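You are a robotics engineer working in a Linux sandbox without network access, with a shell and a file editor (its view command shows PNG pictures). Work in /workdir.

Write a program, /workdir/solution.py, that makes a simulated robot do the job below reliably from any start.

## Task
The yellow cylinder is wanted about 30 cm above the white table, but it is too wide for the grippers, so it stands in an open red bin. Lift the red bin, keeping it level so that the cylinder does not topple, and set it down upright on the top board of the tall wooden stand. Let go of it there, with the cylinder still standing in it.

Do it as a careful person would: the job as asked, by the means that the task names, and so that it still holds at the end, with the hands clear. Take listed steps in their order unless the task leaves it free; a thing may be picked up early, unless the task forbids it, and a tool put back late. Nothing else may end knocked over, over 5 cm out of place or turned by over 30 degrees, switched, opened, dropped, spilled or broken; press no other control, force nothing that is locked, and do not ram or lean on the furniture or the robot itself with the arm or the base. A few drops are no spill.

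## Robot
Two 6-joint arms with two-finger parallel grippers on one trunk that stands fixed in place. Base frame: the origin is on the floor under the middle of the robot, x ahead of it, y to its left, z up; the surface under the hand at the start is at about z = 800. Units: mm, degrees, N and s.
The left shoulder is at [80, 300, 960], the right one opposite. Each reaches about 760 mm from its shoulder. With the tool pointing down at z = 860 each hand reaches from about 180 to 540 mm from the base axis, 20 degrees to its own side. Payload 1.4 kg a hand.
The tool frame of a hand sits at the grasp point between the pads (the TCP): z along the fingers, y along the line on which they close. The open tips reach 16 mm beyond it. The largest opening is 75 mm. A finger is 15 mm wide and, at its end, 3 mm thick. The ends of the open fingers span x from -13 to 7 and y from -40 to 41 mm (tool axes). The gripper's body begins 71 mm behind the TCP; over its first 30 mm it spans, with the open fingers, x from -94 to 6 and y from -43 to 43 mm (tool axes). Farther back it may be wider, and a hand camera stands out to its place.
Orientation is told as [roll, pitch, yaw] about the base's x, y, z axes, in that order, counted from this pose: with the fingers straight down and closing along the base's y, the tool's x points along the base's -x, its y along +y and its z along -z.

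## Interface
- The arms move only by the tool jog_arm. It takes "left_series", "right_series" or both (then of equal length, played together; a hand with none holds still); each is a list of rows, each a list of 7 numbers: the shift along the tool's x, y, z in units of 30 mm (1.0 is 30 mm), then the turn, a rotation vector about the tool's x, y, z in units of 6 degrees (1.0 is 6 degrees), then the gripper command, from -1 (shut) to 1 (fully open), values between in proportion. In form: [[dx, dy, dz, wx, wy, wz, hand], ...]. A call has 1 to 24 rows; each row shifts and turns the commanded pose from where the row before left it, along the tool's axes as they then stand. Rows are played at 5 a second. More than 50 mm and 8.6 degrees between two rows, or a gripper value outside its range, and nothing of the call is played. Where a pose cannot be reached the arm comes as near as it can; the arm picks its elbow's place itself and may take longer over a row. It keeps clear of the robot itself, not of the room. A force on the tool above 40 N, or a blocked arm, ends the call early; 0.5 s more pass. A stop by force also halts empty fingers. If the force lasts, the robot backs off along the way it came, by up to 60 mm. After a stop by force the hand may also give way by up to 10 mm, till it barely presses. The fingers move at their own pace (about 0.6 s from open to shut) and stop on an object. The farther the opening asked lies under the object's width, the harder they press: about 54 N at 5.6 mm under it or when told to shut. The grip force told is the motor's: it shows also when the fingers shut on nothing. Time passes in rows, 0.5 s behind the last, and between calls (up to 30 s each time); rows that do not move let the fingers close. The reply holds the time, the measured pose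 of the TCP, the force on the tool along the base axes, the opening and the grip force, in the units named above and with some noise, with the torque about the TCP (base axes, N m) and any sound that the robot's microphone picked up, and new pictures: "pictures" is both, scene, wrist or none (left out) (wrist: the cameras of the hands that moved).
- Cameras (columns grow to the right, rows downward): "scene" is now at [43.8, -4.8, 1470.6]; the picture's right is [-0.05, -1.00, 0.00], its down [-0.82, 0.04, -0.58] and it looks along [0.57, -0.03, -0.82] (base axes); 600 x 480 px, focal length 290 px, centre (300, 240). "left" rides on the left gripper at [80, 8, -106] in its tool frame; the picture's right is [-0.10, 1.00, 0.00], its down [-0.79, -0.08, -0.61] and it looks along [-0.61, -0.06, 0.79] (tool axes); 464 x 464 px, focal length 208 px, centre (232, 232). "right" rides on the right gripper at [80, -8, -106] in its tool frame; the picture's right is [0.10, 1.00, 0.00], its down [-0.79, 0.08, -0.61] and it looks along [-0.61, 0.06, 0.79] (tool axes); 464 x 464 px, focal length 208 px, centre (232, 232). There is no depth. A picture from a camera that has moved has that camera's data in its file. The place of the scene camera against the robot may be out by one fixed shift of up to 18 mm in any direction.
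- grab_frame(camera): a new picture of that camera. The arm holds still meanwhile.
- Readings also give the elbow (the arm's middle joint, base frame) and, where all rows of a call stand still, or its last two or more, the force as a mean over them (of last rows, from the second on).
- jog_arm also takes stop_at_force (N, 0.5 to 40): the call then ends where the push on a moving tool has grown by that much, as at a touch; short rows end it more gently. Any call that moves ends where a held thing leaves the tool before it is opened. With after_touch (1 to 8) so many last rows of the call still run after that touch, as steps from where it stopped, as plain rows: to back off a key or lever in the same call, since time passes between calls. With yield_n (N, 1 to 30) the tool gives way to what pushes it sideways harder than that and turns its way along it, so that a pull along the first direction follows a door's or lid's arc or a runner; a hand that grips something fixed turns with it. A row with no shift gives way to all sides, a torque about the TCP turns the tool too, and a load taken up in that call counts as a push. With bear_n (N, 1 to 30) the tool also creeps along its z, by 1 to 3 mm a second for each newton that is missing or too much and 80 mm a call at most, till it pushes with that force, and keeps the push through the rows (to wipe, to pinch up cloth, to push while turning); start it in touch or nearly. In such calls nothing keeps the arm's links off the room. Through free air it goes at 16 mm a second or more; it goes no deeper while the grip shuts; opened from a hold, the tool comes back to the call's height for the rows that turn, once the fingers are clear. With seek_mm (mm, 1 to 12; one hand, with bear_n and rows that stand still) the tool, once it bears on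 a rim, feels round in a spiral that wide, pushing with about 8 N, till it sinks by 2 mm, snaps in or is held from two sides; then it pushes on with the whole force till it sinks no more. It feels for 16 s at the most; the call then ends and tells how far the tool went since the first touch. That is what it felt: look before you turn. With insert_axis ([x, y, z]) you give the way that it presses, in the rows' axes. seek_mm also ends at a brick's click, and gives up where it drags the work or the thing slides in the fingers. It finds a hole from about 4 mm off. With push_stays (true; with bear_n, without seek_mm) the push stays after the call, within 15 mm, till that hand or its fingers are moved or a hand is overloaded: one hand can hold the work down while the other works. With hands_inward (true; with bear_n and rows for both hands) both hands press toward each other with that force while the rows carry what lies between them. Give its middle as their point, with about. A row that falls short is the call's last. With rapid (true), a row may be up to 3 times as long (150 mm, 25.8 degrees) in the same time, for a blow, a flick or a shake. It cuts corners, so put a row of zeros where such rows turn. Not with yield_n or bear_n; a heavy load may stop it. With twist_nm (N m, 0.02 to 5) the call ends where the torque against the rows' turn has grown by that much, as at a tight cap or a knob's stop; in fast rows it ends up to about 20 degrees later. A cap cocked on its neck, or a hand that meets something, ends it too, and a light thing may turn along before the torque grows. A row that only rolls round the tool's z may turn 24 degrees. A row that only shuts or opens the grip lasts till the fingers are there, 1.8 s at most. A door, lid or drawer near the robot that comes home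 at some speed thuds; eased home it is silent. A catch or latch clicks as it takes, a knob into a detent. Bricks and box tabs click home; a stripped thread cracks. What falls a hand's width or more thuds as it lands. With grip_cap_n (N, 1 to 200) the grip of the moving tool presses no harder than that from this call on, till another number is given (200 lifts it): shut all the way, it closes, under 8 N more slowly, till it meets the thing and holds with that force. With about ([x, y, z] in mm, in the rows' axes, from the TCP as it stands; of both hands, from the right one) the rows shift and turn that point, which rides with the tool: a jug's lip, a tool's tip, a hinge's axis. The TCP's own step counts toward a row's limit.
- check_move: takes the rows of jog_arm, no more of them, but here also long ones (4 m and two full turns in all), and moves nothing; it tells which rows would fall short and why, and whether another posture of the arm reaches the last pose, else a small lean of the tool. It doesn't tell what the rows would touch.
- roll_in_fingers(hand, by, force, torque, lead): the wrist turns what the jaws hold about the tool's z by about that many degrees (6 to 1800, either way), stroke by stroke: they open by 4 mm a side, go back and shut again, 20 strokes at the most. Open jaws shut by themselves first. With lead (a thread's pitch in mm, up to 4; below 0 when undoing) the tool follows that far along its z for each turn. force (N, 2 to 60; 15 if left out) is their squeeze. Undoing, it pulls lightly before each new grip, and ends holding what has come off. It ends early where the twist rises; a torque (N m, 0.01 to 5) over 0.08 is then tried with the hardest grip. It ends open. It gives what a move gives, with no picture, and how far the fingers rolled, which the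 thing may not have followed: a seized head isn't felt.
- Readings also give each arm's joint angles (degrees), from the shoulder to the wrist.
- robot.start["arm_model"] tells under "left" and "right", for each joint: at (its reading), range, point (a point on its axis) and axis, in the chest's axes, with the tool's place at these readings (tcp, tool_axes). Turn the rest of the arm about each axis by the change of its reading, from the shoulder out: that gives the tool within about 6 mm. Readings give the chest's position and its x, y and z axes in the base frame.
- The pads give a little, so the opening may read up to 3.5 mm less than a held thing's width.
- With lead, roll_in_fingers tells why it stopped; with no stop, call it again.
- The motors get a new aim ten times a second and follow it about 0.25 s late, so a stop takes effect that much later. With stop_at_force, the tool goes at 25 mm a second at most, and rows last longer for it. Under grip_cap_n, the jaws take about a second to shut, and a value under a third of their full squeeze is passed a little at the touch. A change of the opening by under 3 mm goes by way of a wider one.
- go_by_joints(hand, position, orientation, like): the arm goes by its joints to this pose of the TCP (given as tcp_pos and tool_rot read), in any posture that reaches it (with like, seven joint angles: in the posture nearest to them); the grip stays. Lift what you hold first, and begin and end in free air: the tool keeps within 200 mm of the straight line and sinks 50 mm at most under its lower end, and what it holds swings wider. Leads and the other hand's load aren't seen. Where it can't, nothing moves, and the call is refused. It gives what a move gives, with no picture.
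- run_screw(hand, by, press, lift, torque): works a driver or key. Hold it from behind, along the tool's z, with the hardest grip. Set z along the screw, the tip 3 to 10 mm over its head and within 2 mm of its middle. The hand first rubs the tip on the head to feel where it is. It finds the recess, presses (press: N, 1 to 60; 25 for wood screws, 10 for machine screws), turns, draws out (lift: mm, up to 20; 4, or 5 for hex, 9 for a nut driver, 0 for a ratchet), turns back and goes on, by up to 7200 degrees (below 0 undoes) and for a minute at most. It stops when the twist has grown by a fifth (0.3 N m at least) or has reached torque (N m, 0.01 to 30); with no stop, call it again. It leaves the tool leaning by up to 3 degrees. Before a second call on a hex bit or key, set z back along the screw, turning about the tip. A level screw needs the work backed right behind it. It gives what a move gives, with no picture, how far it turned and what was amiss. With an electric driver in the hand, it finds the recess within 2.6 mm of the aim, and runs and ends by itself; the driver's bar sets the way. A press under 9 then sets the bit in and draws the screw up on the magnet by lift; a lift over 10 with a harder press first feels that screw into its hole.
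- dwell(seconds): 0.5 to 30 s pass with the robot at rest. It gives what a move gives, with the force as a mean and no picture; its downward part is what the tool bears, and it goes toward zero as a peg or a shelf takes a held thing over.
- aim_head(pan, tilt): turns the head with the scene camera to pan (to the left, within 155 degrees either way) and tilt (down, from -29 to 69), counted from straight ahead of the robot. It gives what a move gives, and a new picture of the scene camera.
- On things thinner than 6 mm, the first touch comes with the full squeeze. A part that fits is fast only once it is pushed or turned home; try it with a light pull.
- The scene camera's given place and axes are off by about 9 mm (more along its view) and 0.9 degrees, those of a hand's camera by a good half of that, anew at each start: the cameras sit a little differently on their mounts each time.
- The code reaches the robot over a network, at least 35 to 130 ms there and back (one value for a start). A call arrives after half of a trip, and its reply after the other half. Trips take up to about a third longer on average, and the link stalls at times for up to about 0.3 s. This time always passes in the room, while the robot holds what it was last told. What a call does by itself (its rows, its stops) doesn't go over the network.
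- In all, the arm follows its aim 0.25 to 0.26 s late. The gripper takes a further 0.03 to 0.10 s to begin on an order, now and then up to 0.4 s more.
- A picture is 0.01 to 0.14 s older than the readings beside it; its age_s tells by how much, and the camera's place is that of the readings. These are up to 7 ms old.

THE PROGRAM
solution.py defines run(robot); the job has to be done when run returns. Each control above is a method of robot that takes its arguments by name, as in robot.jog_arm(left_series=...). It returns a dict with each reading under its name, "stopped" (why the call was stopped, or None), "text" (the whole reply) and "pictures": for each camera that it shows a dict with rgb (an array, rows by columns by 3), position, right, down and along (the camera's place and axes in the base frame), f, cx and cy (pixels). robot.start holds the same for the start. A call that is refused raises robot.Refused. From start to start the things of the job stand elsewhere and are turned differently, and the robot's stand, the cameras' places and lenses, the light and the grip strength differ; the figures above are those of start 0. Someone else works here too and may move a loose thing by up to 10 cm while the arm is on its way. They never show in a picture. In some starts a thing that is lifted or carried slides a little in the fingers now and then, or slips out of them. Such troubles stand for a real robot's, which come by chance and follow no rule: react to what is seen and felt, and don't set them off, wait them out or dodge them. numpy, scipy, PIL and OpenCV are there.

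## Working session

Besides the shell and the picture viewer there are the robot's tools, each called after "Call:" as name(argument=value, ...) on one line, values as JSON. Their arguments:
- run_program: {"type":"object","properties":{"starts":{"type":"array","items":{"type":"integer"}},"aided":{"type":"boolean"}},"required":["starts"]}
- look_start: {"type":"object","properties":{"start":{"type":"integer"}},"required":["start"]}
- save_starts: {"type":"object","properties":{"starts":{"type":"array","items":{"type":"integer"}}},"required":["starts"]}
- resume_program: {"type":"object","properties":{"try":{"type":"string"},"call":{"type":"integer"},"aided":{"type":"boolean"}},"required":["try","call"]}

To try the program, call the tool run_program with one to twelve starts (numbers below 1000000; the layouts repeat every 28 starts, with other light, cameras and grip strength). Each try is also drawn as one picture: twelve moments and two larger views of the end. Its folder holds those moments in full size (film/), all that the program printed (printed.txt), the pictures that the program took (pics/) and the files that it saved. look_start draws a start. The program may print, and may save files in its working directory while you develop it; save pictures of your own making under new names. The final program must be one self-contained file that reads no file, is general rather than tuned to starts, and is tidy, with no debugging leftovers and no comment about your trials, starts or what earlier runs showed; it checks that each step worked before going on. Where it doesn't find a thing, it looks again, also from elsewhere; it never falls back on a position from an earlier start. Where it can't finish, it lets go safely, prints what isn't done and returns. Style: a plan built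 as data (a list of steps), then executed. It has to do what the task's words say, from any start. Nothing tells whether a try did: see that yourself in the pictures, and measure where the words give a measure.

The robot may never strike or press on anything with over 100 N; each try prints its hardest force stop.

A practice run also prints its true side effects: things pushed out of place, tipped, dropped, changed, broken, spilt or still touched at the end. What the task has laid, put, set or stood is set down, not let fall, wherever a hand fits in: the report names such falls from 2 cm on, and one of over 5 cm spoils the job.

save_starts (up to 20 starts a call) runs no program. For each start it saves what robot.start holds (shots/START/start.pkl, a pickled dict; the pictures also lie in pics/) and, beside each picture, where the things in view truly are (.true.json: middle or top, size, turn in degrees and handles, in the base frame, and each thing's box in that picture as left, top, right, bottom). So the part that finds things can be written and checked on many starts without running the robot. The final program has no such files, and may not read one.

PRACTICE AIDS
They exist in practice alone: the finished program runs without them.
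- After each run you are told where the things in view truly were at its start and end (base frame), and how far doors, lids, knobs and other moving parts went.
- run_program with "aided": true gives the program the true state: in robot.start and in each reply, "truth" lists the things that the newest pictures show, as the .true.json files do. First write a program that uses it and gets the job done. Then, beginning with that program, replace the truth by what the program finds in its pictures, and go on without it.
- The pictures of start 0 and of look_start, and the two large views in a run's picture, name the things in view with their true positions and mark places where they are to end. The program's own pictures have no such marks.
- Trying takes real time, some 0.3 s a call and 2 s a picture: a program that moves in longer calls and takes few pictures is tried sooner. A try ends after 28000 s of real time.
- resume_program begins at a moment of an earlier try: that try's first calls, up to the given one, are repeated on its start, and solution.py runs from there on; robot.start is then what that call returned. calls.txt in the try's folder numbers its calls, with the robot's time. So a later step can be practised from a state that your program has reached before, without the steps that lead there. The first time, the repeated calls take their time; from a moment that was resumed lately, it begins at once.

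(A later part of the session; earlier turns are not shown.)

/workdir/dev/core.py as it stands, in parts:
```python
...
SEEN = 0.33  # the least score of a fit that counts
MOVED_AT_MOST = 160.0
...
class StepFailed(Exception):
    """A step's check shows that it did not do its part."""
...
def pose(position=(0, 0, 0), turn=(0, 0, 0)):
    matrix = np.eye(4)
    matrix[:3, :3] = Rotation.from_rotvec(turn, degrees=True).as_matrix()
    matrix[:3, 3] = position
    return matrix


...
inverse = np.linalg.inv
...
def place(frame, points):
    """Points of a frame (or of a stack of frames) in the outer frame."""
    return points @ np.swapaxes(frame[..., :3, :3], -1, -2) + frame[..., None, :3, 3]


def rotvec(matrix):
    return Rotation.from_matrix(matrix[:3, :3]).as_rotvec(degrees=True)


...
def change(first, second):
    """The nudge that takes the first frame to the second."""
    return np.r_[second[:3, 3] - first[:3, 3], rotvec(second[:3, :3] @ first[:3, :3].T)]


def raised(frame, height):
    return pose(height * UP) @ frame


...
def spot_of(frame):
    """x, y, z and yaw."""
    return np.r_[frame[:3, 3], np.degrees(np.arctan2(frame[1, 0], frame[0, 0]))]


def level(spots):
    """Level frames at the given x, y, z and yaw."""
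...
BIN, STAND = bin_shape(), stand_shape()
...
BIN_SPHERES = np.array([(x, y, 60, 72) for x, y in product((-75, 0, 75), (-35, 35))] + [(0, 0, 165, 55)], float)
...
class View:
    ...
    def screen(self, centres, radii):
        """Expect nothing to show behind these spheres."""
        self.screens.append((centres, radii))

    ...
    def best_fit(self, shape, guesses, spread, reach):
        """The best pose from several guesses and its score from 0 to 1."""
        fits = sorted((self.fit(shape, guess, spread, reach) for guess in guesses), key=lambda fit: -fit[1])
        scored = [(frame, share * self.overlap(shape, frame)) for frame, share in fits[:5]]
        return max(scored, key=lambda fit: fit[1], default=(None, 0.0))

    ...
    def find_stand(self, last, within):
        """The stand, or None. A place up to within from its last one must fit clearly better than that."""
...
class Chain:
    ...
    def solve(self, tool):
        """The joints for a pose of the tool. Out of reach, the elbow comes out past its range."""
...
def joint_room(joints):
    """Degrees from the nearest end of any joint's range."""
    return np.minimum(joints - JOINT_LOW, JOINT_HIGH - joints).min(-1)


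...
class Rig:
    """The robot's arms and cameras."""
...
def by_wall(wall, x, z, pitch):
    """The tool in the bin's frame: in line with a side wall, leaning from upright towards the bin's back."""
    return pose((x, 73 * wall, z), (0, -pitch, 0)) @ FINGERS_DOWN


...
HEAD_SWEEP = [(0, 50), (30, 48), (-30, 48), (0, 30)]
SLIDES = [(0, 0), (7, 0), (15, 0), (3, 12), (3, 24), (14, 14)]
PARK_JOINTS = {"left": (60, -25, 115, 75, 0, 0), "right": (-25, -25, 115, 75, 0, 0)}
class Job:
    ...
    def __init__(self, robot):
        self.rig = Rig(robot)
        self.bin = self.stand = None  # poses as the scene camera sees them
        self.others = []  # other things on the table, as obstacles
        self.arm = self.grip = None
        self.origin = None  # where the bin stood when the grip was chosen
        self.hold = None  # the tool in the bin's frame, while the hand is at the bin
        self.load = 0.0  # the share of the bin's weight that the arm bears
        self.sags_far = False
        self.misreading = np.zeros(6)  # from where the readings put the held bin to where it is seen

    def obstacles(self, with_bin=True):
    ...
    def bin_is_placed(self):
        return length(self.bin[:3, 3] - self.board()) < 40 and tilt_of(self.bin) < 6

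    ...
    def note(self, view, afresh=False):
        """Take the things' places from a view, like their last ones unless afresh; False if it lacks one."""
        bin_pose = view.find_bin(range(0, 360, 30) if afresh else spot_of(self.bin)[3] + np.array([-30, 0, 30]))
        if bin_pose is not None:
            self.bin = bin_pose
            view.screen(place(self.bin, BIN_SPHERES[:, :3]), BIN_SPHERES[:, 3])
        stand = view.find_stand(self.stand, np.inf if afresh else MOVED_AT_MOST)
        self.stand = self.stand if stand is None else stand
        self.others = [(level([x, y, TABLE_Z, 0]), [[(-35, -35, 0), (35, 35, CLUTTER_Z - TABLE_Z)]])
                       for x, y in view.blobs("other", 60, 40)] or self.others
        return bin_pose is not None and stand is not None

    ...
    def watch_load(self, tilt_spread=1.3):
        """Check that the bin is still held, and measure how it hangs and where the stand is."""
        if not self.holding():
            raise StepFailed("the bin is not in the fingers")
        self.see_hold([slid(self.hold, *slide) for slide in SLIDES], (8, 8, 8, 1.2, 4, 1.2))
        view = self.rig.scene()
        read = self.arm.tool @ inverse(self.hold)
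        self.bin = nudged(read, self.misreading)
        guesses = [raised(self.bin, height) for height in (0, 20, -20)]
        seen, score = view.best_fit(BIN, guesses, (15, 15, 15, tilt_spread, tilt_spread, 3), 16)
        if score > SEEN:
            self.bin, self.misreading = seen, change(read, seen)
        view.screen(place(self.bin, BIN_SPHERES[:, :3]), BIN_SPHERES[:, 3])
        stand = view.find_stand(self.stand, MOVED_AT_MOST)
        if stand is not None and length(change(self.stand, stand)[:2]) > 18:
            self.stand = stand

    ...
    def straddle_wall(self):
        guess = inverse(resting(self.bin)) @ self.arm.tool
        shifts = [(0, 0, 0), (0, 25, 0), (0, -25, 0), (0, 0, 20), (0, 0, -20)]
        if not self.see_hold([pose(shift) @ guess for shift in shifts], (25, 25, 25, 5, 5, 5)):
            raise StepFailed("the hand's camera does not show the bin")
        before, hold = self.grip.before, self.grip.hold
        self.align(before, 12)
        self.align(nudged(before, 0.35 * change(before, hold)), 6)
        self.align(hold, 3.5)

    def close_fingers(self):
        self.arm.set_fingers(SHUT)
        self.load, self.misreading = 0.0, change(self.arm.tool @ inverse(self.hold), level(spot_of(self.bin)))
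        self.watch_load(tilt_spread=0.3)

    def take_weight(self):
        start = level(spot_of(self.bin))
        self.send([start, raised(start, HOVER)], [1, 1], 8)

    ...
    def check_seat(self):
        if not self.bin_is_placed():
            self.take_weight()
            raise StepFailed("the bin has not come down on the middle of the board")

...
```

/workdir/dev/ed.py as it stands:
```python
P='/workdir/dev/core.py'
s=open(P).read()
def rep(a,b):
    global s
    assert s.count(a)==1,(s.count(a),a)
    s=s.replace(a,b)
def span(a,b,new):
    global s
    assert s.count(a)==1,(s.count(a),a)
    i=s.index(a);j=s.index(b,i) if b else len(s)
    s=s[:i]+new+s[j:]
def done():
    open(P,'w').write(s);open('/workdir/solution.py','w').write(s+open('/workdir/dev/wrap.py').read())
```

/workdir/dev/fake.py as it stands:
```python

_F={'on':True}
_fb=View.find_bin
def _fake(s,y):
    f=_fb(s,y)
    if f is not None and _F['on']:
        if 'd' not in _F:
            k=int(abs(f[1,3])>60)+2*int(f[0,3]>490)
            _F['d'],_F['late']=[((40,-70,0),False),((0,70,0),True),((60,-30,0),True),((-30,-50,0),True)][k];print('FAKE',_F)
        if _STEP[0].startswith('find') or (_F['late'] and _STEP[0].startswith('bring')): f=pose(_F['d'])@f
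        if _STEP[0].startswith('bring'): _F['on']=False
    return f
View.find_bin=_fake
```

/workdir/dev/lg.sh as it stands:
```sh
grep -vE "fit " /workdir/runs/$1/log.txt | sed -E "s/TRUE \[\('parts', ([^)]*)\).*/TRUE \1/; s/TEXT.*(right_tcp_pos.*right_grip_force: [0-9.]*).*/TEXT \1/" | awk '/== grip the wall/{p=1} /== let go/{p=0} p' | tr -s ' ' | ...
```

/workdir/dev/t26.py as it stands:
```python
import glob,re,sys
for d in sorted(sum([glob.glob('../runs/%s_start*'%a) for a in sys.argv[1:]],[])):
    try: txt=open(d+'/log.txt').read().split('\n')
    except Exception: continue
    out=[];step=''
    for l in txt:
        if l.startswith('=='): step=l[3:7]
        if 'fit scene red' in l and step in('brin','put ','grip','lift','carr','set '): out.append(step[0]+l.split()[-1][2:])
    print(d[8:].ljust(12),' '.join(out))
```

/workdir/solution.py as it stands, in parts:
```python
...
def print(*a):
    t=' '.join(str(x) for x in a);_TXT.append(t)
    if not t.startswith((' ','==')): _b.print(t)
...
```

```bash
cd /workdir/dev; python - <<'E'
from ed import *
span('''        guesses = [raised(self.bin, height) for height in (0, 20, -20)]''','''        view.screen(place(self.bin, BIN_SPHERES[:, :3]), BIN_SPHERES[:, 3])
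        stand = view.find_stand(self.stand, MOVED_AT_MOST)''','''        spread, needed = (15, 15, 15, tilt_spread, tilt_spread, 3), SEEN
        for shifts in (NEAR_SHIFTS, FAR_SHIFTS):
            seen, score = view.best_fit(BIN, [pose(shift) @ self.bin for shift in shifts], spread, 16)
            self.in_sight, needed = score > needed, max(SEEN, score + 0.2)
            if self.in_sight:
                self.bin, self.misreading = seen, change(read, seen)
                break
''')
rep('''SLIDES = [''','''NEAR_SHIFTS = [(0, 0, 0), (0, 0, 20), (0, 0, -20)]
FAR_SHIFTS = list(product((-75, -25, 25, 75), (-75, -25, 25, 75), [0]))
SLIDES = [''')
rep('''        self.origin = None  # where the bin stood when the grip was chosen
''','''        self.origin = None  # where the bin is picked up
''')
rep('''        self.sags_far = False
''','''        self.sags_far = False
        self.in_sight = False  # whether the scene camera's latest picture showed the held bin
''')
rep('''        self.watch_load(tilt_spread=0.3)
''','''        self.watch_load(tilt_spread=0.3)
        self.origin = level(spot_of(self.bin))
''')
rep('''        if not self.bin_is_placed():
            self.take_weight()
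            raise StepFailed("the bin has not come down on the middle of the board")''','''        if not (self.in_sight and self.bin_is_placed()):
            self.take_weight()
            raise StepFailed("the bin is not seen on the middle of the board")''')
rep('''        shifts = [(0, 0, 0), (0, 25, 0), (0, -25, 0), (0, 0, 20), (0, 0, -20)]
''','''        shifts = NEAR_SHIFTS + [(0, 25, 0), (0, -25, 0)]
''')
done()
E
sed -i 's/\[((40,-70,0),False),((0,70,0),True),((60,-30,0),True),((-30,-50,0),True)\]/[((30,-45,0),True),((-20,-45,0),True),((-40,35,0),True),((-30,-50,0),True)]/' fake.py
cat core.py wrap.py fake.py > ../solution.py; cd ..; python -c "import solution"; bash dev/lg.sh 031_start45 | grep -v "hold True" | tail -16 | cut -c1-170
```

```text
 LOAD bin [ 654.2 -141.8 1112.8 -1.7 1.2 -1.5] misread [ 10.1 -11.9 22.1 -1.4 -1. 2.9] TRUE [635.0, -127.0, 1163.0], -1.0, 1, [1099.0, 1227.0]
== lift the bin and level it t 127.5 cpu 24.8
 mv #126 t 137.4 right aim [ 567.1 -198.2 1290.2 7.7 -89.1 -5.9] err [ 1.5 -0.7 -62.3 -5.1 11.2 0.2] F [-9.3, -3.0, -12.6] gap 3.1 53.1 q [ 18. 9. 67. 15. -24. 8.]
 LOAD bin [ 645.9 -144.1 1148.1 -1.8 -0.8 -1.6] misread [ 3. -11.3 23.5 -1.1 -0.9 2.6] TRUE [631.0, -129.0, 1194.0], -2.0, 3, [1125.0, 1263.0]
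 mv #132 t 141.5 right aim [ 585.5 -200.7 1280.1 9.9 -88. -8.6] err [ 0.4 -1.8 -62.6 -5.6 11.7 0.1] F [-1.5, 0.3, -4.9] gap 3.2 52.4 q [ 18. 14. 63. 16. -26. 11.]
 LOAD bin [ 667.1 -147.8 1135.8 -0.6 0.3 -4.8] misread [ 5.1 -10.5 21. -1. -0.7 2.2] TRUE [651.0, -133.0, 1183.0], -4.0, 1, [1119.0, 1248.0]
== carry the bin over the board t 141.5 cpu 26.1
 mv #140 t 150.1 right aim [ 559.1 -249. 1300.1 9.1 -88.6 -8.2] err [ 3. 0. -60. -4.1 11.5 0.2] F [2.8, 1.7, -0.9] gap 3.2 53.3 q [ 11. 6. 67. 18. -19. 10.]
 LOAD bin [ 645.2 -192.8 1157.8 -0.2 0. -3.9] misread [ 6.3 -10.4 19.3 -1.3 -0.5 2.7] TRUE [627.0, -180.0, 1208.0], -4.0, 1, [1143.0, 1273.0]
 mv #146 t 154.6 right aim [ 556.5 -250.7 1281.2 9.4 -88.6 -8.8] err [ 0.3 -0.5 -60.6 -4.3 11.5 0.5] F [4.4, 1.6, 0.1] gap 3.2 52.4 q [ 11. 4. 75. 13. -20. 10.]
 LOAD bin [ 644.4 -197.2 1136.6 -0.1 -0.2 -4.2] misread [ 10.2 -12.6 17.1 -1.3 -0.6 2.8] TRUE [622.0, -183.0, 1188.0], -4.0, 1, [1123.0, 1253.0]
== set the bin on the board t 154.6 cpu 30.0
 mv #149 t 160.8 right aim [ 553.8 -250.1 1188.5 4.7 -76.8 -9.7] err [ 1.5 -1.8 4.6 -1.4 -0.9 0.5] F [0.7, 1.0, 2.7] gap 3.2 52.7 q [ 11. 3. 86. 15. -19. 10.]
 LOAD bin [ 644.9 -197.6 1111.7 0.4 -0.7 -4.1] misread [ 12.4 -12.8 19.6 -1. -1.1 2.5] TRUE [620.0, -183.0, 1165.0], -4.0, 2, [1099.0, 1231.0]
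 mv #152 t 163.3 right aim [ 555.3 -251.9 1190.1 3.5 -77.9 -9.2] err [-0.4 -0.4 3.5 -0.3 -0.4 0.3] F [4.1, 0.9, 5.4] gap 3.1 52.6 q [ 11. 3. 87. 13. -19. 8.]
== check how it stands t 163.3 cpu 30.6
```

Call:
run_program(starts=[45,37,49,40,36], aided=true)

```text
start 45: the program ran to its end; ended at 124 s after 78 calls; force stops 0; side effects: none; picture: runs/032_start45/film.png
truly, at the start (base frame, mm): parts bin middle [550.0, 119.0, 862.0], turned -90.0 degrees; top of the tall wooden stand top [620.0, -181.0, 1100.0], turned -90.0 degrees; green octagonal prism middle [600.0, 389.0, 870.0], turned -90.0 degrees; yellow cylinder middle [550.0, 119.0, 900.0], turned -90.0 degrees; tall wooden stand middle [620.0, -181.0, 950.0], turned -90.0 degrees; upper clamp knob middle [439.0, -645.0, 1109.0], turned to 0.0 degrees (shut 0.0, open 180.0)
truly, at the end (base frame, mm): parts bin middle [612.0, -179.0, 1162.0], turned -89.0 degrees; upper clamp knob middle [439.0, -645.0, 1109.0], turned to 0.0 degrees (shut 0.0, open 180.0)
truly, parts that move: upper clamp knob turns from 0 (shut) to 180 (open) degrees: 0 at the start, 0 to 0 on the way, 0 at the end
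FAKE {'on': True, 'd': (-30, -50, 0), 'late': True}
GRIP right [-73. -74.] -5.0 2.5
Could not lift the bin and level it: the bin is not in the fingers.
GRIP right [-73. -74.] -5.0 2.5
Done: the bin stands on the top board with the cylinder upright in it.
tilts [1, 2, 3, 0, 1, 1, 1, 1, 1, 0, 1] pitch [75, 75, 75, 75, 75, 75, 75, 75, 75, 75, 76] gz [98, 96, 96, 96, 96, 96, 96, 95, 95, 96, 99] grip 57.3

start 37: the program ran to its end; ended at 108 s after 95 calls; force stops 0; side effects: none; picture: runs/032_start37/film.png
truly, at the start (base frame, mm): parts bin middle [500.0, 235.0, 862.0], turned -90.0 degrees; top of the tall wooden stand top [570.0, -65.0, 1100.0], turned -90.0 degrees; yellow cylinder middle [500.0, 235.0, 900.0], turned -90.0 degrees; tall wooden stand middle [570.0, -65.0, 950.0], turned -90.0 degrees; green octagonal prism middle [550.0, 505.0, 870.0], turned -90.0 degrees
truly, at the end (base frame, mm): parts bin middle [561.0, -63.0, 1162.0], turned -82.0 degrees; upper clamp knob middle [389.0, -695.0, 1109.0], turned to 0.0 degrees (shut 0.0, open 180.0); green octagonal prism middle [550.0, 505.0, 870.0], turned -90.0 degrees
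truly, parts that move: upper clamp knob turns from 0 (shut) to 180 (open) degrees: 0 at the start, 0 to 0 on the way, 0 at the end
FAKE {'on': True, 'd': (-30, -50, 0), 'late': True}
GRIP right [-73. -71.] 5.0 1.3
Done: the bin stands on the top board with the cylinder upright in it.
tilts [1, 1, 0, 1, 1, 1, 0, 1, 0] pitch [71, 72, 72, 72, 71, 72, 72, 72, 72] gz [92, 93, 93, 93, 92, 92, 93, 92, 93] grip 50.7

start 49: the program ran to its end; ended at 74 s after 48 calls; force stops 0; side effects: none; picture: runs/032_start49/film.png
truly, at the start (base frame, mm): parts bin middle [550.0, 4.0, 862.0], turned -90.0 degrees; top of the tall wooden stand top [620.0, -296.0, 1100.0], turned -90.0 degrees; green octagonal prism middle [600.0, 274.0, 870.0], turned -90.0 degrees; tall wooden stand middle [620.0, -296.0, 950.0], turned -90.0 degrees; yellow cylinder middle [550.0, 4.0, 900.0], turned -90.0 degrees
truly, at the end (base frame, mm): parts bin middle [615.0, -292.0, 1162.0], turned -90.0 degrees; upper clamp knob middle [439.0, -695.0, 1109.0], turned to 0.0 degrees (shut 0.0, open 180.0); tall wooden stand middle [620.0, -296.0, 950.0], turned -90.0 degrees
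truly, parts that move: depth camera turns from 0 (shut) to 35 (open) degrees: 20 at the start, 20 to 20 on the way, 20 at the end; upper clamp knob turns from 0 (shut) to 180 (open) degrees: 0 at the start, 0 to 0 on the way, 0 at the end
FAKE {'on': True, 'd': (-40, 35, 0), 'late': True}
GRIP right [-73. -74.] -5.0 1.9
Done: the bin stands on the top board with the cylinder upright in it.
tilts [1, 1, 0, 0, 1, 0, 1, 1, 1] pitch [74, 74, 74, 74, 74, 74, 74, 74, 74] gz [93, 93, 93, 93, 93, 93, 93, 93, 93] grip 52.0

start 40: the program ran to its end; ended at 167 s after 79 calls; force stops 0; side effects: yellow cylinder tipped; yellow cylinder was pushed out of place; parts bin red was dropped, not set down; parts bin was let fall 6 cm into its place; picture: runs/032_start40/film.png
truly, at the start (base frame, mm): parts bin middle [450.0, -49.0, 862.0], turned -90.0 degrees; top of the tall wooden stand top [520.0, -349.0, 1100.0], turned -90.0 degrees; green octagonal prism middle [500.0, 221.0, 870.0], turned -90.0 degrees; tall wooden stand middle [520.0, -349.0, 950.0], turned -90.0 degrees; yellow cylinder middle [450.0, -49.0, 900.0], turned -90.0 degrees
truly, at the end (base frame, mm): parts bin middle [397.0, -94.0, 862.0], turned -78.0 degrees; top of the tall wooden stand top [520.0, -349.0, 1100.0], turned -90.0 degrees; tall wooden stand middle [520.0, -349.0, 950.0], turned -90.0 degrees; yellow cylinder middle [363.0, -92.0, 879.0], turned -72.0 degrees; upper clamp knob middle [339.0, -695.0, 1109.0], turned to 0.0 degrees (shut 0.0, open 180.0); green octagonal prism middle [500.0, 221.0, 870.0], turned -90.0 degrees
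truly, parts that move: upper clamp knob turns from 0 (shut) to 180 (open) degrees: 0 at the start, 0 to 0 on the way, 0 at the end
FAKE {'on': True, 'd': (30, -45, 0), 'late': True}
GRIP right [-73. -65.] -5.0 0.5
Could not put the fingers astride the wall: the hand's camera does not show the bin.
GRIP right [-73. -65.] -5.0 0.5
Could not carry the bin over the board: the bin is not in the fingers.
GRIP right [-73. -59.] -25.0 3.6
Could not bring the hand before the bin: the right hand does not get there.
GRIP right [-73. -59.] -25.0 3.7
Could not bring the hand before the bin: the right hand does not get there.
GRIP right [-73. -59.] -25.0 3.7
Could not bring the hand before the bin: the right hand does not get there.
GRIP right [-73. -59.] -25.0 3.7
Could not put the fingers astride the wall: the hand's camera does not show the bin where it was.
GRIP right [-73. -59.] -25.0 3.7
Could not bring the hand before the bin: the right hand does not get there.
GRIP right [-73. -59.] -25.0 3.7
Could not bring the hand before the bin: the right hand does not get there.
GRIP right [-73. -59.] -25.0 3.7
Could not bring the hand before the bin: the right hand does not get there.
GRIP right [-73. -59.] -25.0 3.7
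Could not bring the hand before the bin: the right hand does not get there.
Not done: the bin is not known to stand on the top board with the cylinder upright in it.
tilts [1, 1] pitch [65, 65] gz [92, 92] grip 56.9

start 36: the program ran to its end; ended at 106 s after 95 calls; force stops 0; side effects: none; picture: runs/032_start36/film.png
truly, at the start (base frame, mm): parts bin middle [450.0, 228.0, 862.0], turned -90.0 degrees; top of the tall wooden stand top [520.0, -72.0, 1100.0], turned -90.0 degrees; yellow cylinder middle [450.0, 228.0, 900.0], turned -90.0 degrees; tall wooden stand middle [520.0, -72.0, 950.0], turned -90.0 degrees; green octagonal prism middle [500.0, 498.0, 870.0], turned -90.0 degrees
truly, at the end (base frame, mm): parts bin middle [512.0, -73.0, 1162.0], turned -88.0 degrees; green octagonal prism middle [500.0, 498.0, 870.0], turned -90.0 degrees; upper clamp knob middle [339.0, -745.0, 1109.0], turned to 0.0 degrees (shut 0.0, open 180.0); tall wooden stand middle [520.0, -72.0, 950.0], turned -90.0 degrees
truly, parts that move: upper clamp knob turns from 0 (shut) to 180 (open) degrees: 0 at the start, 0 to 0 on the way, 0 at the end
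FAKE {'on': True, 'd': (-20, -45, 0), 'late': True}
GRIP right [-73. -68.] 0.0 0.8
Done: the bin stands on the top board with the cylinder upright in it.
tilts [0, 1, 2, 2, 2, 1, 2, 0, 1] pitch [68, 69, 70, 69, 71, 70, 71, 72, 71] gz [95, 95, 97, 95, 97, 96, 99, 100, 96] grip 55.6
```

```bash
cd /workdir; grep -vE "fit (wrist|scene wood)" runs/032_start40/log.txt | sed -E "s/TRUE \[\('parts', ([^)]*)\).*/TRUE \1/" | tr -s ' ' | cut -c1-190 | sed -n 20,110p; bash dev/lg.sh 032_start36 | cut -c1-170; python dev/t26.py 032
```

```text
 mv #9 t 23.3 right aim [ 216.5 -373. 1016.1 0. -15. -25. ] err [-1.3 -0.1 -0.6 0.3 0.2 -0. ] F [-1.6, 1.0, -1.8] gap 43.1 0.1 q [-25. -25. 115. 75. -0. 0.]
== find the bin and the stand t 23.3 cpu 7.7
 fit scene red [459. -49. 798.5 -0. 0.2 0.7] 0.85
 fit scene red [458.6 -48.8 799. 0. 0.2 0.9] 0.81
== choose a hand and a grip t 25.8 cpu 10.3
GRIP right [-73. -65.] -5.0 0.5
== park the free hand t 25.8 cpu 10.4
== bring the hand before the bin t 25.8 cpu 10.4
 mv #12 t 32.1 right aim [ 299.7 -124.2 965. 0. -65. 0.9] err [ 0.9 0.2 -1.2 -0.2 -0.2 -0. ] F [0.9, 0.9, 3.0] gap 43.1 0.0 q [ 58. -25. 146. 10. -50. 33.]
 fit scene red [458.5 -48.9 799. -0. 0.2 0.9] 0.77
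== put the fingers astride the wall t 32.1 cpu 12.0
 hold True [-158.8 -72. 172. 5.9 -68.3 -2.1]
 mv #15 t 34.8 right aim [ 298.2 -125.9 958.2 -5.7 -61.5 3.3] err [ 1.8 0.8 -0.4 -0.7 -0.4 -0.1] F [0.1, -1.7, 0.1] gap 43.1 0.0 q [ 58. -23. 144. 14. -48. 30.]
 hold True [-160.6 -71. 165.6 -0.8 -65.4 -0.3]
 mv #17 t 36.7 right aim [ 328.3 -128.4 930.6 -4.9 -61.1 3.6] err [ 2.4 2.3 1.2 -0.5 -0.5 -0.4] F [-0.9, 0.0, 2.8] gap 43.1 0.1 q [ 50. -16. 148. -1. -42. 24.]
 hold True [-129.9 -72.7 139.9 -0.2 -64.8 -0.6]
 mv #19 t 39.2 right aim [ 384.2 -128.7 880.1 -4.7 -61.2 4.2] err [ 0.2 -0.6 0.4 -0.3 -0.4 -0.1] F [-1.3, 0.2, 1.7] gap 43.1 0.0 q [ 41. 2. 148. -25. -34. 16.]
 hold True [-76.1 -77. 88.5 0.2 -64.5 0. ]
 mv #21 t 40.5 right aim [ 389.2 -124.1 884. -4.8 -61.7 4.2] err [ 0.8 -0.1 0.2 -0.3 -0.3 -0.2] F [-2.1, -2.0, 0.9] gap 43.1 0.1 q [ 41. 3. 147. -25. -34. 16.]
 hold True [-70.2 -73.2 92.3 -0.1 -64.9 -0.2]
== grip the wall t 40.5 cpu 12.6
 mv #23 t 43.2 right aim [ 389.2 -124.1 884. -4.8 -61.7 4.2] err [ 2.1 0.5 0.1 0.2 -0.3 -0.6] F [-0.9, -2.2, 0.2] gap 3.2 56.9 q [ 41. 3. 147. -25. -34. 16.]
 hold True [-69.7 -72.6 92.4 0.6 -65.2 -2.4]
 fit scene red [458.4 -47.3 796.8 -0.7 0.3 2.6] 0.78
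 LOAD bin [458.4 -47.3 796.8 -0.7 0.3 2.6] misread [10. 6.3 15.1 4.6 -2.7 -3.3] TRUE [448.0, -46.0, 863.0], 2.0, 0, [800.0, 925.0]
== lift the bin and level it t 43.2 cpu 13.4
 mv #26 t 47.6 right aim [ 409.6 -108.9 953.8 3.6 -70. 2.8] err [-18.9 -13.7 -38.6 -7.5 7.1 1.6] F [0.3, -0.3, -8.3] gap 2.8 57.0 q [ 40. -5. 142. -23. -34. 18.]
 hold True [-69.9 -72.9 92.2 1.5 -65.3 -2.7]
 fit scene red [454.1 -44. 828.1 -0.8 0.4 4.1] 0.78
 LOAD bin [454.1 -44. 828.1 -0.8 0.4 4.1] misread [ 7.3 6.4 14.7 4.4 -2.4 -3. ] TRUE [445.0, -44.0, 892.0], 3.0, 1, [829.0, 955.0]
== carry the bin over the board t 47.6 cpu 14.1
 mv #29 t 53.5 right aim [ 415.1 -138. 1038.9 4.1 -71. 2.1] err [-2.3 -0.4 -0.7 -1.5 0.3 0.6] F [-1.2, -0.1, -4.1] gap 0.1 44.3 q [ 35. -17. 132. -4. -30. 16.]
Could not carry the bin over the board: the bin is not in the fingers.
== let go and draw back t 53.5 cpu 16.6
 mv #30 t 56.3 right aim [ 415.1 -138. 1038.9 4.1 -71. 2.1] err [-1.7 0.2 1.9 -0.8 0. 0.4] F [0.2, 0.2, -0.4] gap 43.0 0.0 q [ 35. -17. 132. -4. -30. 16.]
 mv #31 t 59.6 right aim [ 318.7 -148.5 1102.1 2.3 -70.8 4.7] err [-1.8 0.6 0.6 -0.1 -0.5 -0.2] F [1.2, -1.5, -4.5] gap 43.0 0.1 q [ 49. -35. 127. 25. -41. 20.]
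== take the hand away t 59.6 cpu 16.7
 fit scene red [406.8 -98.6 796.7 -0.1 0. 12.9] 0.35
 mv #33 t 64.7 right aim [ 216.5 -373. 1016.1 0. -15. -25. ] err [ 0.3 1.2 -1.5 -0.1 0.3 -0.1] F [-1.3, 1.0, -1.7] gap 43.0 0.2 q [-25. -25. 115. 75. -0. 0.]
== find the bin and the stand t 64.7 cpu 18.1
 fit scene red [408.5 -97. 794.1 -0.2 -0. 12.3] 0.43
 fit scene red [405.7 -95.7 796.6 -0.1 0.1 12.3] 0.49
== choose a hand and a grip t 67.1 cpu 20.5
GRIP right [-73. -59.] -25.0 3.6
== park the free hand t 67.1 cpu 20.6
== bring the hand before the bin t 67.1 cpu 20.6
 EXTRA call 36 72.0 {'right hand out of reach, approached as far as the arm can': "row 10 (row 10: the arm would meet the robot's body; short by 8.0 mm and 2.0 degrees)"}
 mv #36 t 72.0 right aim [ 260.8 -250.7 980.6 -1.7 -44.8 3.7] err [ 3.1 12. 3.4 1. -3.2 2.1] F [0.5, -0.5, 2.4] gap 43.0 0.0 q [ 23. -47. 141. 43. -14. 13.]
Could not bring the hand before the bin: the right hand does not get there.
== take the hand away t 72.0 cpu 21.7
 fit scene red [406.3 -95.8 795.8 -0.1 0. 12.3] 0.50
 mv #38 t 76.4 right aim [ 216.5 -373. 1016.1 0. -15. -25. ] err [-0.4 0.8 -3. -0. 0.4 -0.1] F [-1.2, 2.7, -3.9] gap 43.0 0.1 q [-25. -25. 115. 75. 0. -0.]
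== find the bin and the stand t 76.4 cpu 23.2
 fit scene red [406.5 -96.1 795.5 -0.2 0. 12.2] 0.49
 fit scene red [405.6 -95.9 796.6 -0.2 0.1 12.3] 0.43
== choose a hand and a grip t 78.7 cpu 25.7
GRIP right [-73. -59.] -25.0 3.7
== park the free hand t 78.7 cpu 25.7
== bring the hand before the bin t 78.7 cpu 25.7
 EXTRA call 41 83.8 {'right hand out of reach, approached as far as the arm can': "row 10 (row 10: the arm would meet the robot's body; short by 11.0 mm and 3.0 degrees)"}
 mv #41 t 83.8 right aim [ 260.7 -248.2 981. -0.4 -44.4 4.4] err [-0.1 4.3 2.2 0.6 -2.1 1.2] F [0.8, -2.2, -0.7] gap 43.0 0.0 q [ 22. -47. 141. 43. -12. 12.]
Could not bring the hand before the bin: the right hand does not get there.
== take the hand away t 83.8 cpu 26.8
 fit scene red [406. -95.9 796.4 -0.2 0. 12.4] 0.43
 mv #43 t 88.4 right aim [ 216.5 -373. 1016.1 0. -15. -25. ] err [-0.8 2. -4.5 0.3 0.5 -0.5] F [-0.4, 2.5, -2.4] gap 43.0 0.0 q [-25. -25. 115. 75. -0. -0.]
== find the bin and the stand t 88.4 cpu 28.6
 fit scene red [406.6 -96. 795.8 -0.2 0. 12.2] 0.44
 fit scene red [406.1 -95.8 796.2 -0.1 0.1 12.4] 0.43
== choose a hand and a grip t 90.9 cpu 31.2
GRIP right [-73. -59.] -25.0 3.7
== park the free hand t 90.9 cpu 31.3
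== bring the hand before the bin t 90.9 cpu 31.3
 EXTRA call 46 95.9 {'right hand out of reach, approached as far as the arm can': "row 10 (row 10: the arm would meet the robot's body; short by 13.0 mm and 5.0 degrees)"}
 mv #46 t 95.9 right aim [ 258.3 -242.4 977.8 0.4 -44.8 3.6] err [-1.4 0.5 5.3 -0.3 -0.7 0.9] F [2.2, -0.4, 2.0] gap 43.0 0.1 q [ 24. -48. 142. 43. -14. 15.]
Could not bring the hand before the bin: the right hand does not get there.
== take the hand away t 95.9 cpu 32.4
 fit scene red [405.9 -96. 796.5 -0.2 -0. 12.3] 0.45
 mv #48 t 100.2 right aim [ 216.5 -373. 1016.1 0. -15. -25. ] err [ 0.2 1.8 -5.1 0.3 0.7 -0.5] F [-1.1, 0.8, -4.5] gap 43.0 0.1 q [-25. -25. 115. 75. -0. 0.]
== find the bin and the stand t 100.2 cpu 34.0
 fit scene red [406.2 -95.9 796. -0.1 0. 12.4] 0.44
 fit scene red [405.5 -95.7 796.8 -0.1 0.1 12.3] 0.44
== choose a hand and a grip t 102.6 cpu 36.6
GRIP right [-73. -59.] -25.0 3.7
== park the free hand t 102.6 cpu 36.7
== bring the hand before the bin t 102.6 cpu 36.7
 EXTRA call 51 107.6 {'right hand out of reach, approached as far as the arm can': "row 10 (row 10: the arm would meet the robot's body; short by 10.0 mm and 4.0 degrees)"}
 mv #51 t 107.6 right aim [ 254.9 -237.7 978.4 1.8 -44.7 3.4] err [ 1.5 3.1 4.8 -0.3 -2. 0.9] F [0.2, 0.5, 2.9] gap 43.0 0.0 q [ 25. -48. 142. 44. -14. 17.]
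 fit scene red [405.6 -95.9 796.6 -0.2 0.1 12.3] 0.43
== put the fingers astride the wall t 107.6 cpu 38.3
 hold True [-173.8 -106.9 190.2 4.7 -49.9 -12.3]
 EXTRA call 54 109.5 {'right hand out of reach, approached as far as the arm can': "row 2 (row 2: the arm would meet the robot's body; short by 4.0 mm and 2.0 degrees)"}
== grip the wall t 28.4 cpu 7.0
 mv #17 t 31.2 right aim [385.6 161.2 899.2 -0.2 -68. 0.9] err [ 1.4 1. 1.4 0.4 0. -0. ] F [-0.6, -1.8, -0.3] gap 3.1 55.6 q [ 68. 46. 79. 11. -59. 41.]
 hold True [-69.8 -73.5 94.6 0.5 -68.3 -1.8]
 LOAD bin [474.8 239.9 782.8 -0.4 0. 3.3] misread [ 21.9 1.7 -22.4 -0.1 -0.3 0.6] TRUE [452.0, 234.0, 863.0], 2.0, 0, [800.0, 925.0]
== lift the bin and level it t 31.2 cpu 8.1
 mv #30 t 41.3 right aim [398.3 176.9 978.9 9.7 -73.7 -1.2] err [ -8.8 -12.4 -48.4 -9.3 5.1 2.6] F [1.1, 0.3, -8.3] gap 3.1 55.2 q [ 68. 41. 73. 10. -61. 42.]
 hold True [-70.2 -73.2 94.9 1.2 -68.5 -1.8]
 LOAD bin [478.1 241.4 812.2 -0.9 -0.3 3.4] misread [ 21.9 1.7 -22.4 -0.1 -0.3 0.6] TRUE [453.0, 237.0, 888.0], 3.0, 1, [824.0, 953.0]
== carry the bin over the board t 41.3 cpu 9.3
 mv #39 t 51.0 right aim [ 388.3 145.6 1075. 10.7 -73.7 1.4] err [ -8.9 -8.6 -50.3 -10.5 5.3 2.6] F [2.8, 8.5, -4.7] gap 3.1 55.2 q [ 67. 29. 73. 20. -58. 39.]
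 hold True [-73.7 -74.5 97.1 -0.4 -69.6 -3.8]
 LOAD bin [462.2 223.4 904.5 0.9 1.3 7.9] misread [ 21.9 1.7 -22.4 -0.1 -0.3 0.6] TRUE [435.0, 215.0, 983.0], 6.0, 1, [918.0, 1047.0]
 mv #49 t 58.6 right aim [ 377.2 88.9 1184.9 9.8 -75.6 4.5] err [ -5.4 -3.1 -44.9 -10.4 4.8 2.3] F [-3.2, -5.3, -11.3] gap 3.1 55.1 q [ 65. 17. 67. 32. -55. 31.]
 hold True [-71.8 -74.1 95.1 0.7 -68.9 -3.3]
 LOAD bin [ 443.3 168.4 1031.3 -1.1 -1.1 9.2] misread [ 11.4 -1.5 -13.7 -0.3 -0.2 -0.4] TRUE [424.0, 167.0, 1100.0], 8.0, 2, [1034.0, 1167.0]
 mv #58 t 65.0 right aim [ 395.1 42.8 1258.3 10.1 -76.7 12.8] err [ -4. -2.4 -47.1 -10. 5.6 1.7] F [-0.1, 1.1, -8.3] gap 3.1 55.3 q [ 57. 11. 58. 38. -41. 22.]
 hold True [-70.1 -74.1 96.8 0.8 -70.9 -3.2]
 LOAD bin [ 445.2 131.7 1098.2 0.4 2.3 16.3] misread [ 12.3 -0.7 -15.1 -0.7 0.2 -0.6] TRUE [430.0, 129.0, 1168.0], 16.0, 2, [1101.0, 1235.0]
 mv #67 t 71.4 right aim [ 419. -47. 1304.7 9. -80. 10.2] err [ -1.9 -0.8 -47.5 -9. 6.7 1.4] F [3.0, 4.9, 1.8] gap 3.1 55.1 q [ 46. 4. 58. 40. -34. 16.]
 hold True [-69.4 -73.4 95.8 1.5 -70.5 -1.7]
 LOAD bin [ 481.1 39.5 1151. -0.1 -0.7 12.8] misread [ 10.1 0.2 -11.9 -0.2 0.6 0.2] TRUE [462.0, 40.0, 1217.0], 13.0, 1, [1153.0, 1281.0]
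 mv #76 t 78.0 right aim [ 457.5 -149. 1305.6 8.1 -79.8 0.8] err [ -1.3 -0.4 -50.3 -6.9 9.2 1.1] F [-0.3, 1.2, -6.0] gap 3.1 54.6 q [ 30. -0. 62. 39. -27. 13.]
 hold True [-74.3 -74.9 99.1 -0.4 -71.4 -4. ]
 LOAD bin [ 530.2 -70.6 1149.9 1.2 1.2 3.4] misread [ 8.5 -5.5 -7.7 -0.6 0.4 -1.7] TRUE [515.0, -72.0, 1214.0], 3.0, 1, [1149.0, 1280.0]
 mv #82 t 82.1 right aim [ 456.6 -148.4 1287.8 7.1 -81.1 0.4] err [ -4. -2.1 -48.4 -7.3 9. 0.7] F [5.4, 2.5, 3.6] gap 3.1 55.1 q [ 31. -4. 73. 32. -29. 12.]
 hold True [-75.2 -74.6 99.5 -0.4 -72.1 -4.1]
 LOAD bin [ 534.1 -77.6 1131.5 -0.3 -0.2 2.9] misread [12.8 -8.2 -8.7 -0.6 -0.3 -1.8] TRUE [514.0, -76.0, 1198.0], 2.0, 1, [1134.0, 1263.0]
== set the bin on the board t 82.1 cpu 16.6
 mv #85 t 88.3 right aim [ 450. -146.9 1204.7 0. -71.3 1.3] err [ 0.6 -0.5 -3.9 -0.2 0.3 -0.3] F [-2.1, -1.2, -2.2] gap 3.1 55.1 q [ 31. -6. 86. 32. -28. 10.]
 hold True [-69.7 -73.4 96. 1. -70.5 -1.9]
 LOAD bin [ 530. -73.3 1097.8 -0.9 -0.2 2.5] misread [12.8 -0.7 -5.9 0.3 0.1 -0.4] TRUE [512.0, -73.0, 1163.0], 2.0, 0, [1100.0, 1225.0]
 mv #88 t 90.7 right aim [ 450.6 -147.4 1197.8 -0.2 -70.9 1. ] err [ 0.4 -0.9 3.4 0.1 -0.3 -0.1] F [2.5, 2.5, 5.2] gap 3.1 54.3 q [ 31. -7. 87. 31. -28. 11.]
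== check how it stands t 90.7 cpu 17.3
```

View /workdir/runs/032_start40/film.png

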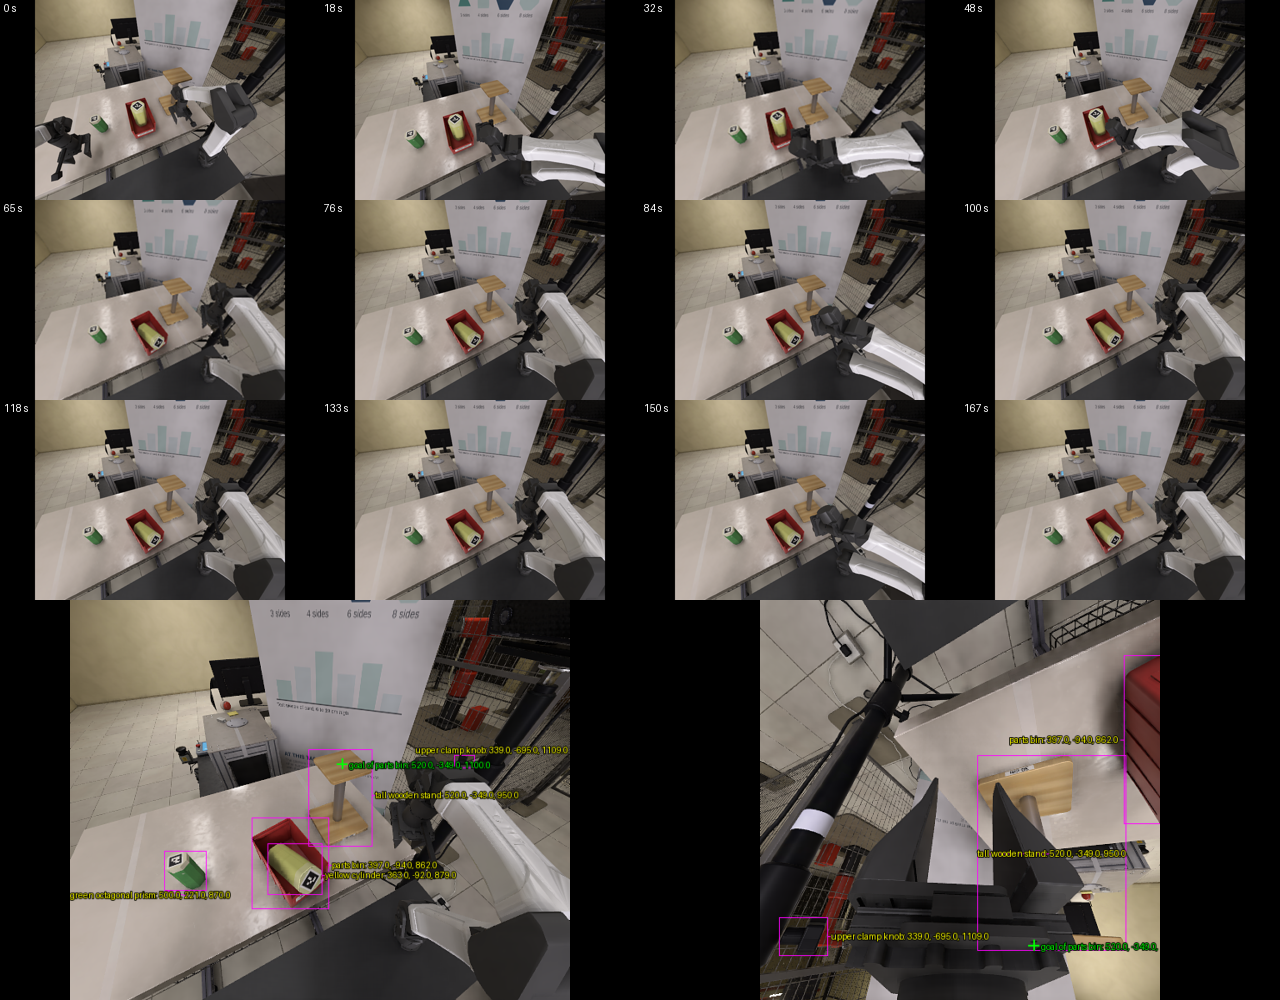

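```bash
cd /workdir/dev; cat > exp4.py <<'E'

def run(robot):
    import pickle
    rig=Rig(robot);arm=rig.arms['right'];rng=np.random.default_rng(0);out=[]
    while len(out)<220:
        B=level([rng.uniform(300,430),rng.uniform(-170,200),800,rng.uniform(-15,20)])
        k=rng.integers(3);pitch=rng.uniform(47,72)
        T=B@by_wall(-1,*[(-160,165),(-120,165),(-71,93)][k],pitch)
        q=arm.chain.solve(T)
        if joint_room(q)<3: continue
        s=inverse(arm.tool)@T
        r=robot.check_move(right_series=[np.r_[s[:3,3]/30,rotvec(s)/6,1].tolist()])
        out.append((T,q,r['text']))
    pickle.dump(out,open('cm.pkl','wb'))
    from collections import Counter
    for t,n in Counter(re.sub(r'[-\d.]+','#',o[2]) for o in out).most_common(): print(n,t[:300])
E
cat core.py exp4.py > ../solution.py
```

```text
(no output)
```

Call:
run_program(starts=[40], aided=true)

```text
start 40: the program ran to its end; ended at 14 s after 220 calls; force stops 0; side effects: none; picture: runs/033_start40/film.png
truly, at the start (base frame, mm): parts bin middle [450.0, -49.0, 862.0], turned -90.0 degrees; top of the tall wooden stand top [520.0, -349.0, 1100.0], turned -90.0 degrees; green octagonal prism middle [500.0, 221.0, 870.0], turned -90.0 degrees; tall wooden stand middle [520.0, -349.0, 950.0], turned -90.0 degrees; yellow cylinder middle [450.0, -49.0, 900.0], turned -90.0 degrees
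truly, at the end (base frame, mm): parts bin middle [450.0, -49.0, 862.0], turned -90.0 degrees; top of the tall wooden stand top [520.0, -349.0, 1100.0], turned -90.0 degrees; green octagonal prism middle [500.0, 221.0, 870.0], turned -90.0 degrees; tall wooden stand middle [520.0, -349.0, 950.0], turned -90.0 degrees; yellow cylinder middle [450.0, -49.0, 900.0], turned -90.0 degrees
179 every row is in reach
34 right hand would fall short: row # (row #: the arm would meet the robot's body; short by # mm and # degrees; no clear posture reaches the last pose from here; it does with the tool turned by [#, #, #] degrees about the base axes)
6 right hand would fall short: row # (row #: the arm would meet the robot's body; short by # mm and # degrees; another posture of the arm reaches the last pose)
1 right hand would fall short: row # (row #: the arm would meet the robot's body; short by # mm and # degrees; no clear posture reaches the last pose from here)
```

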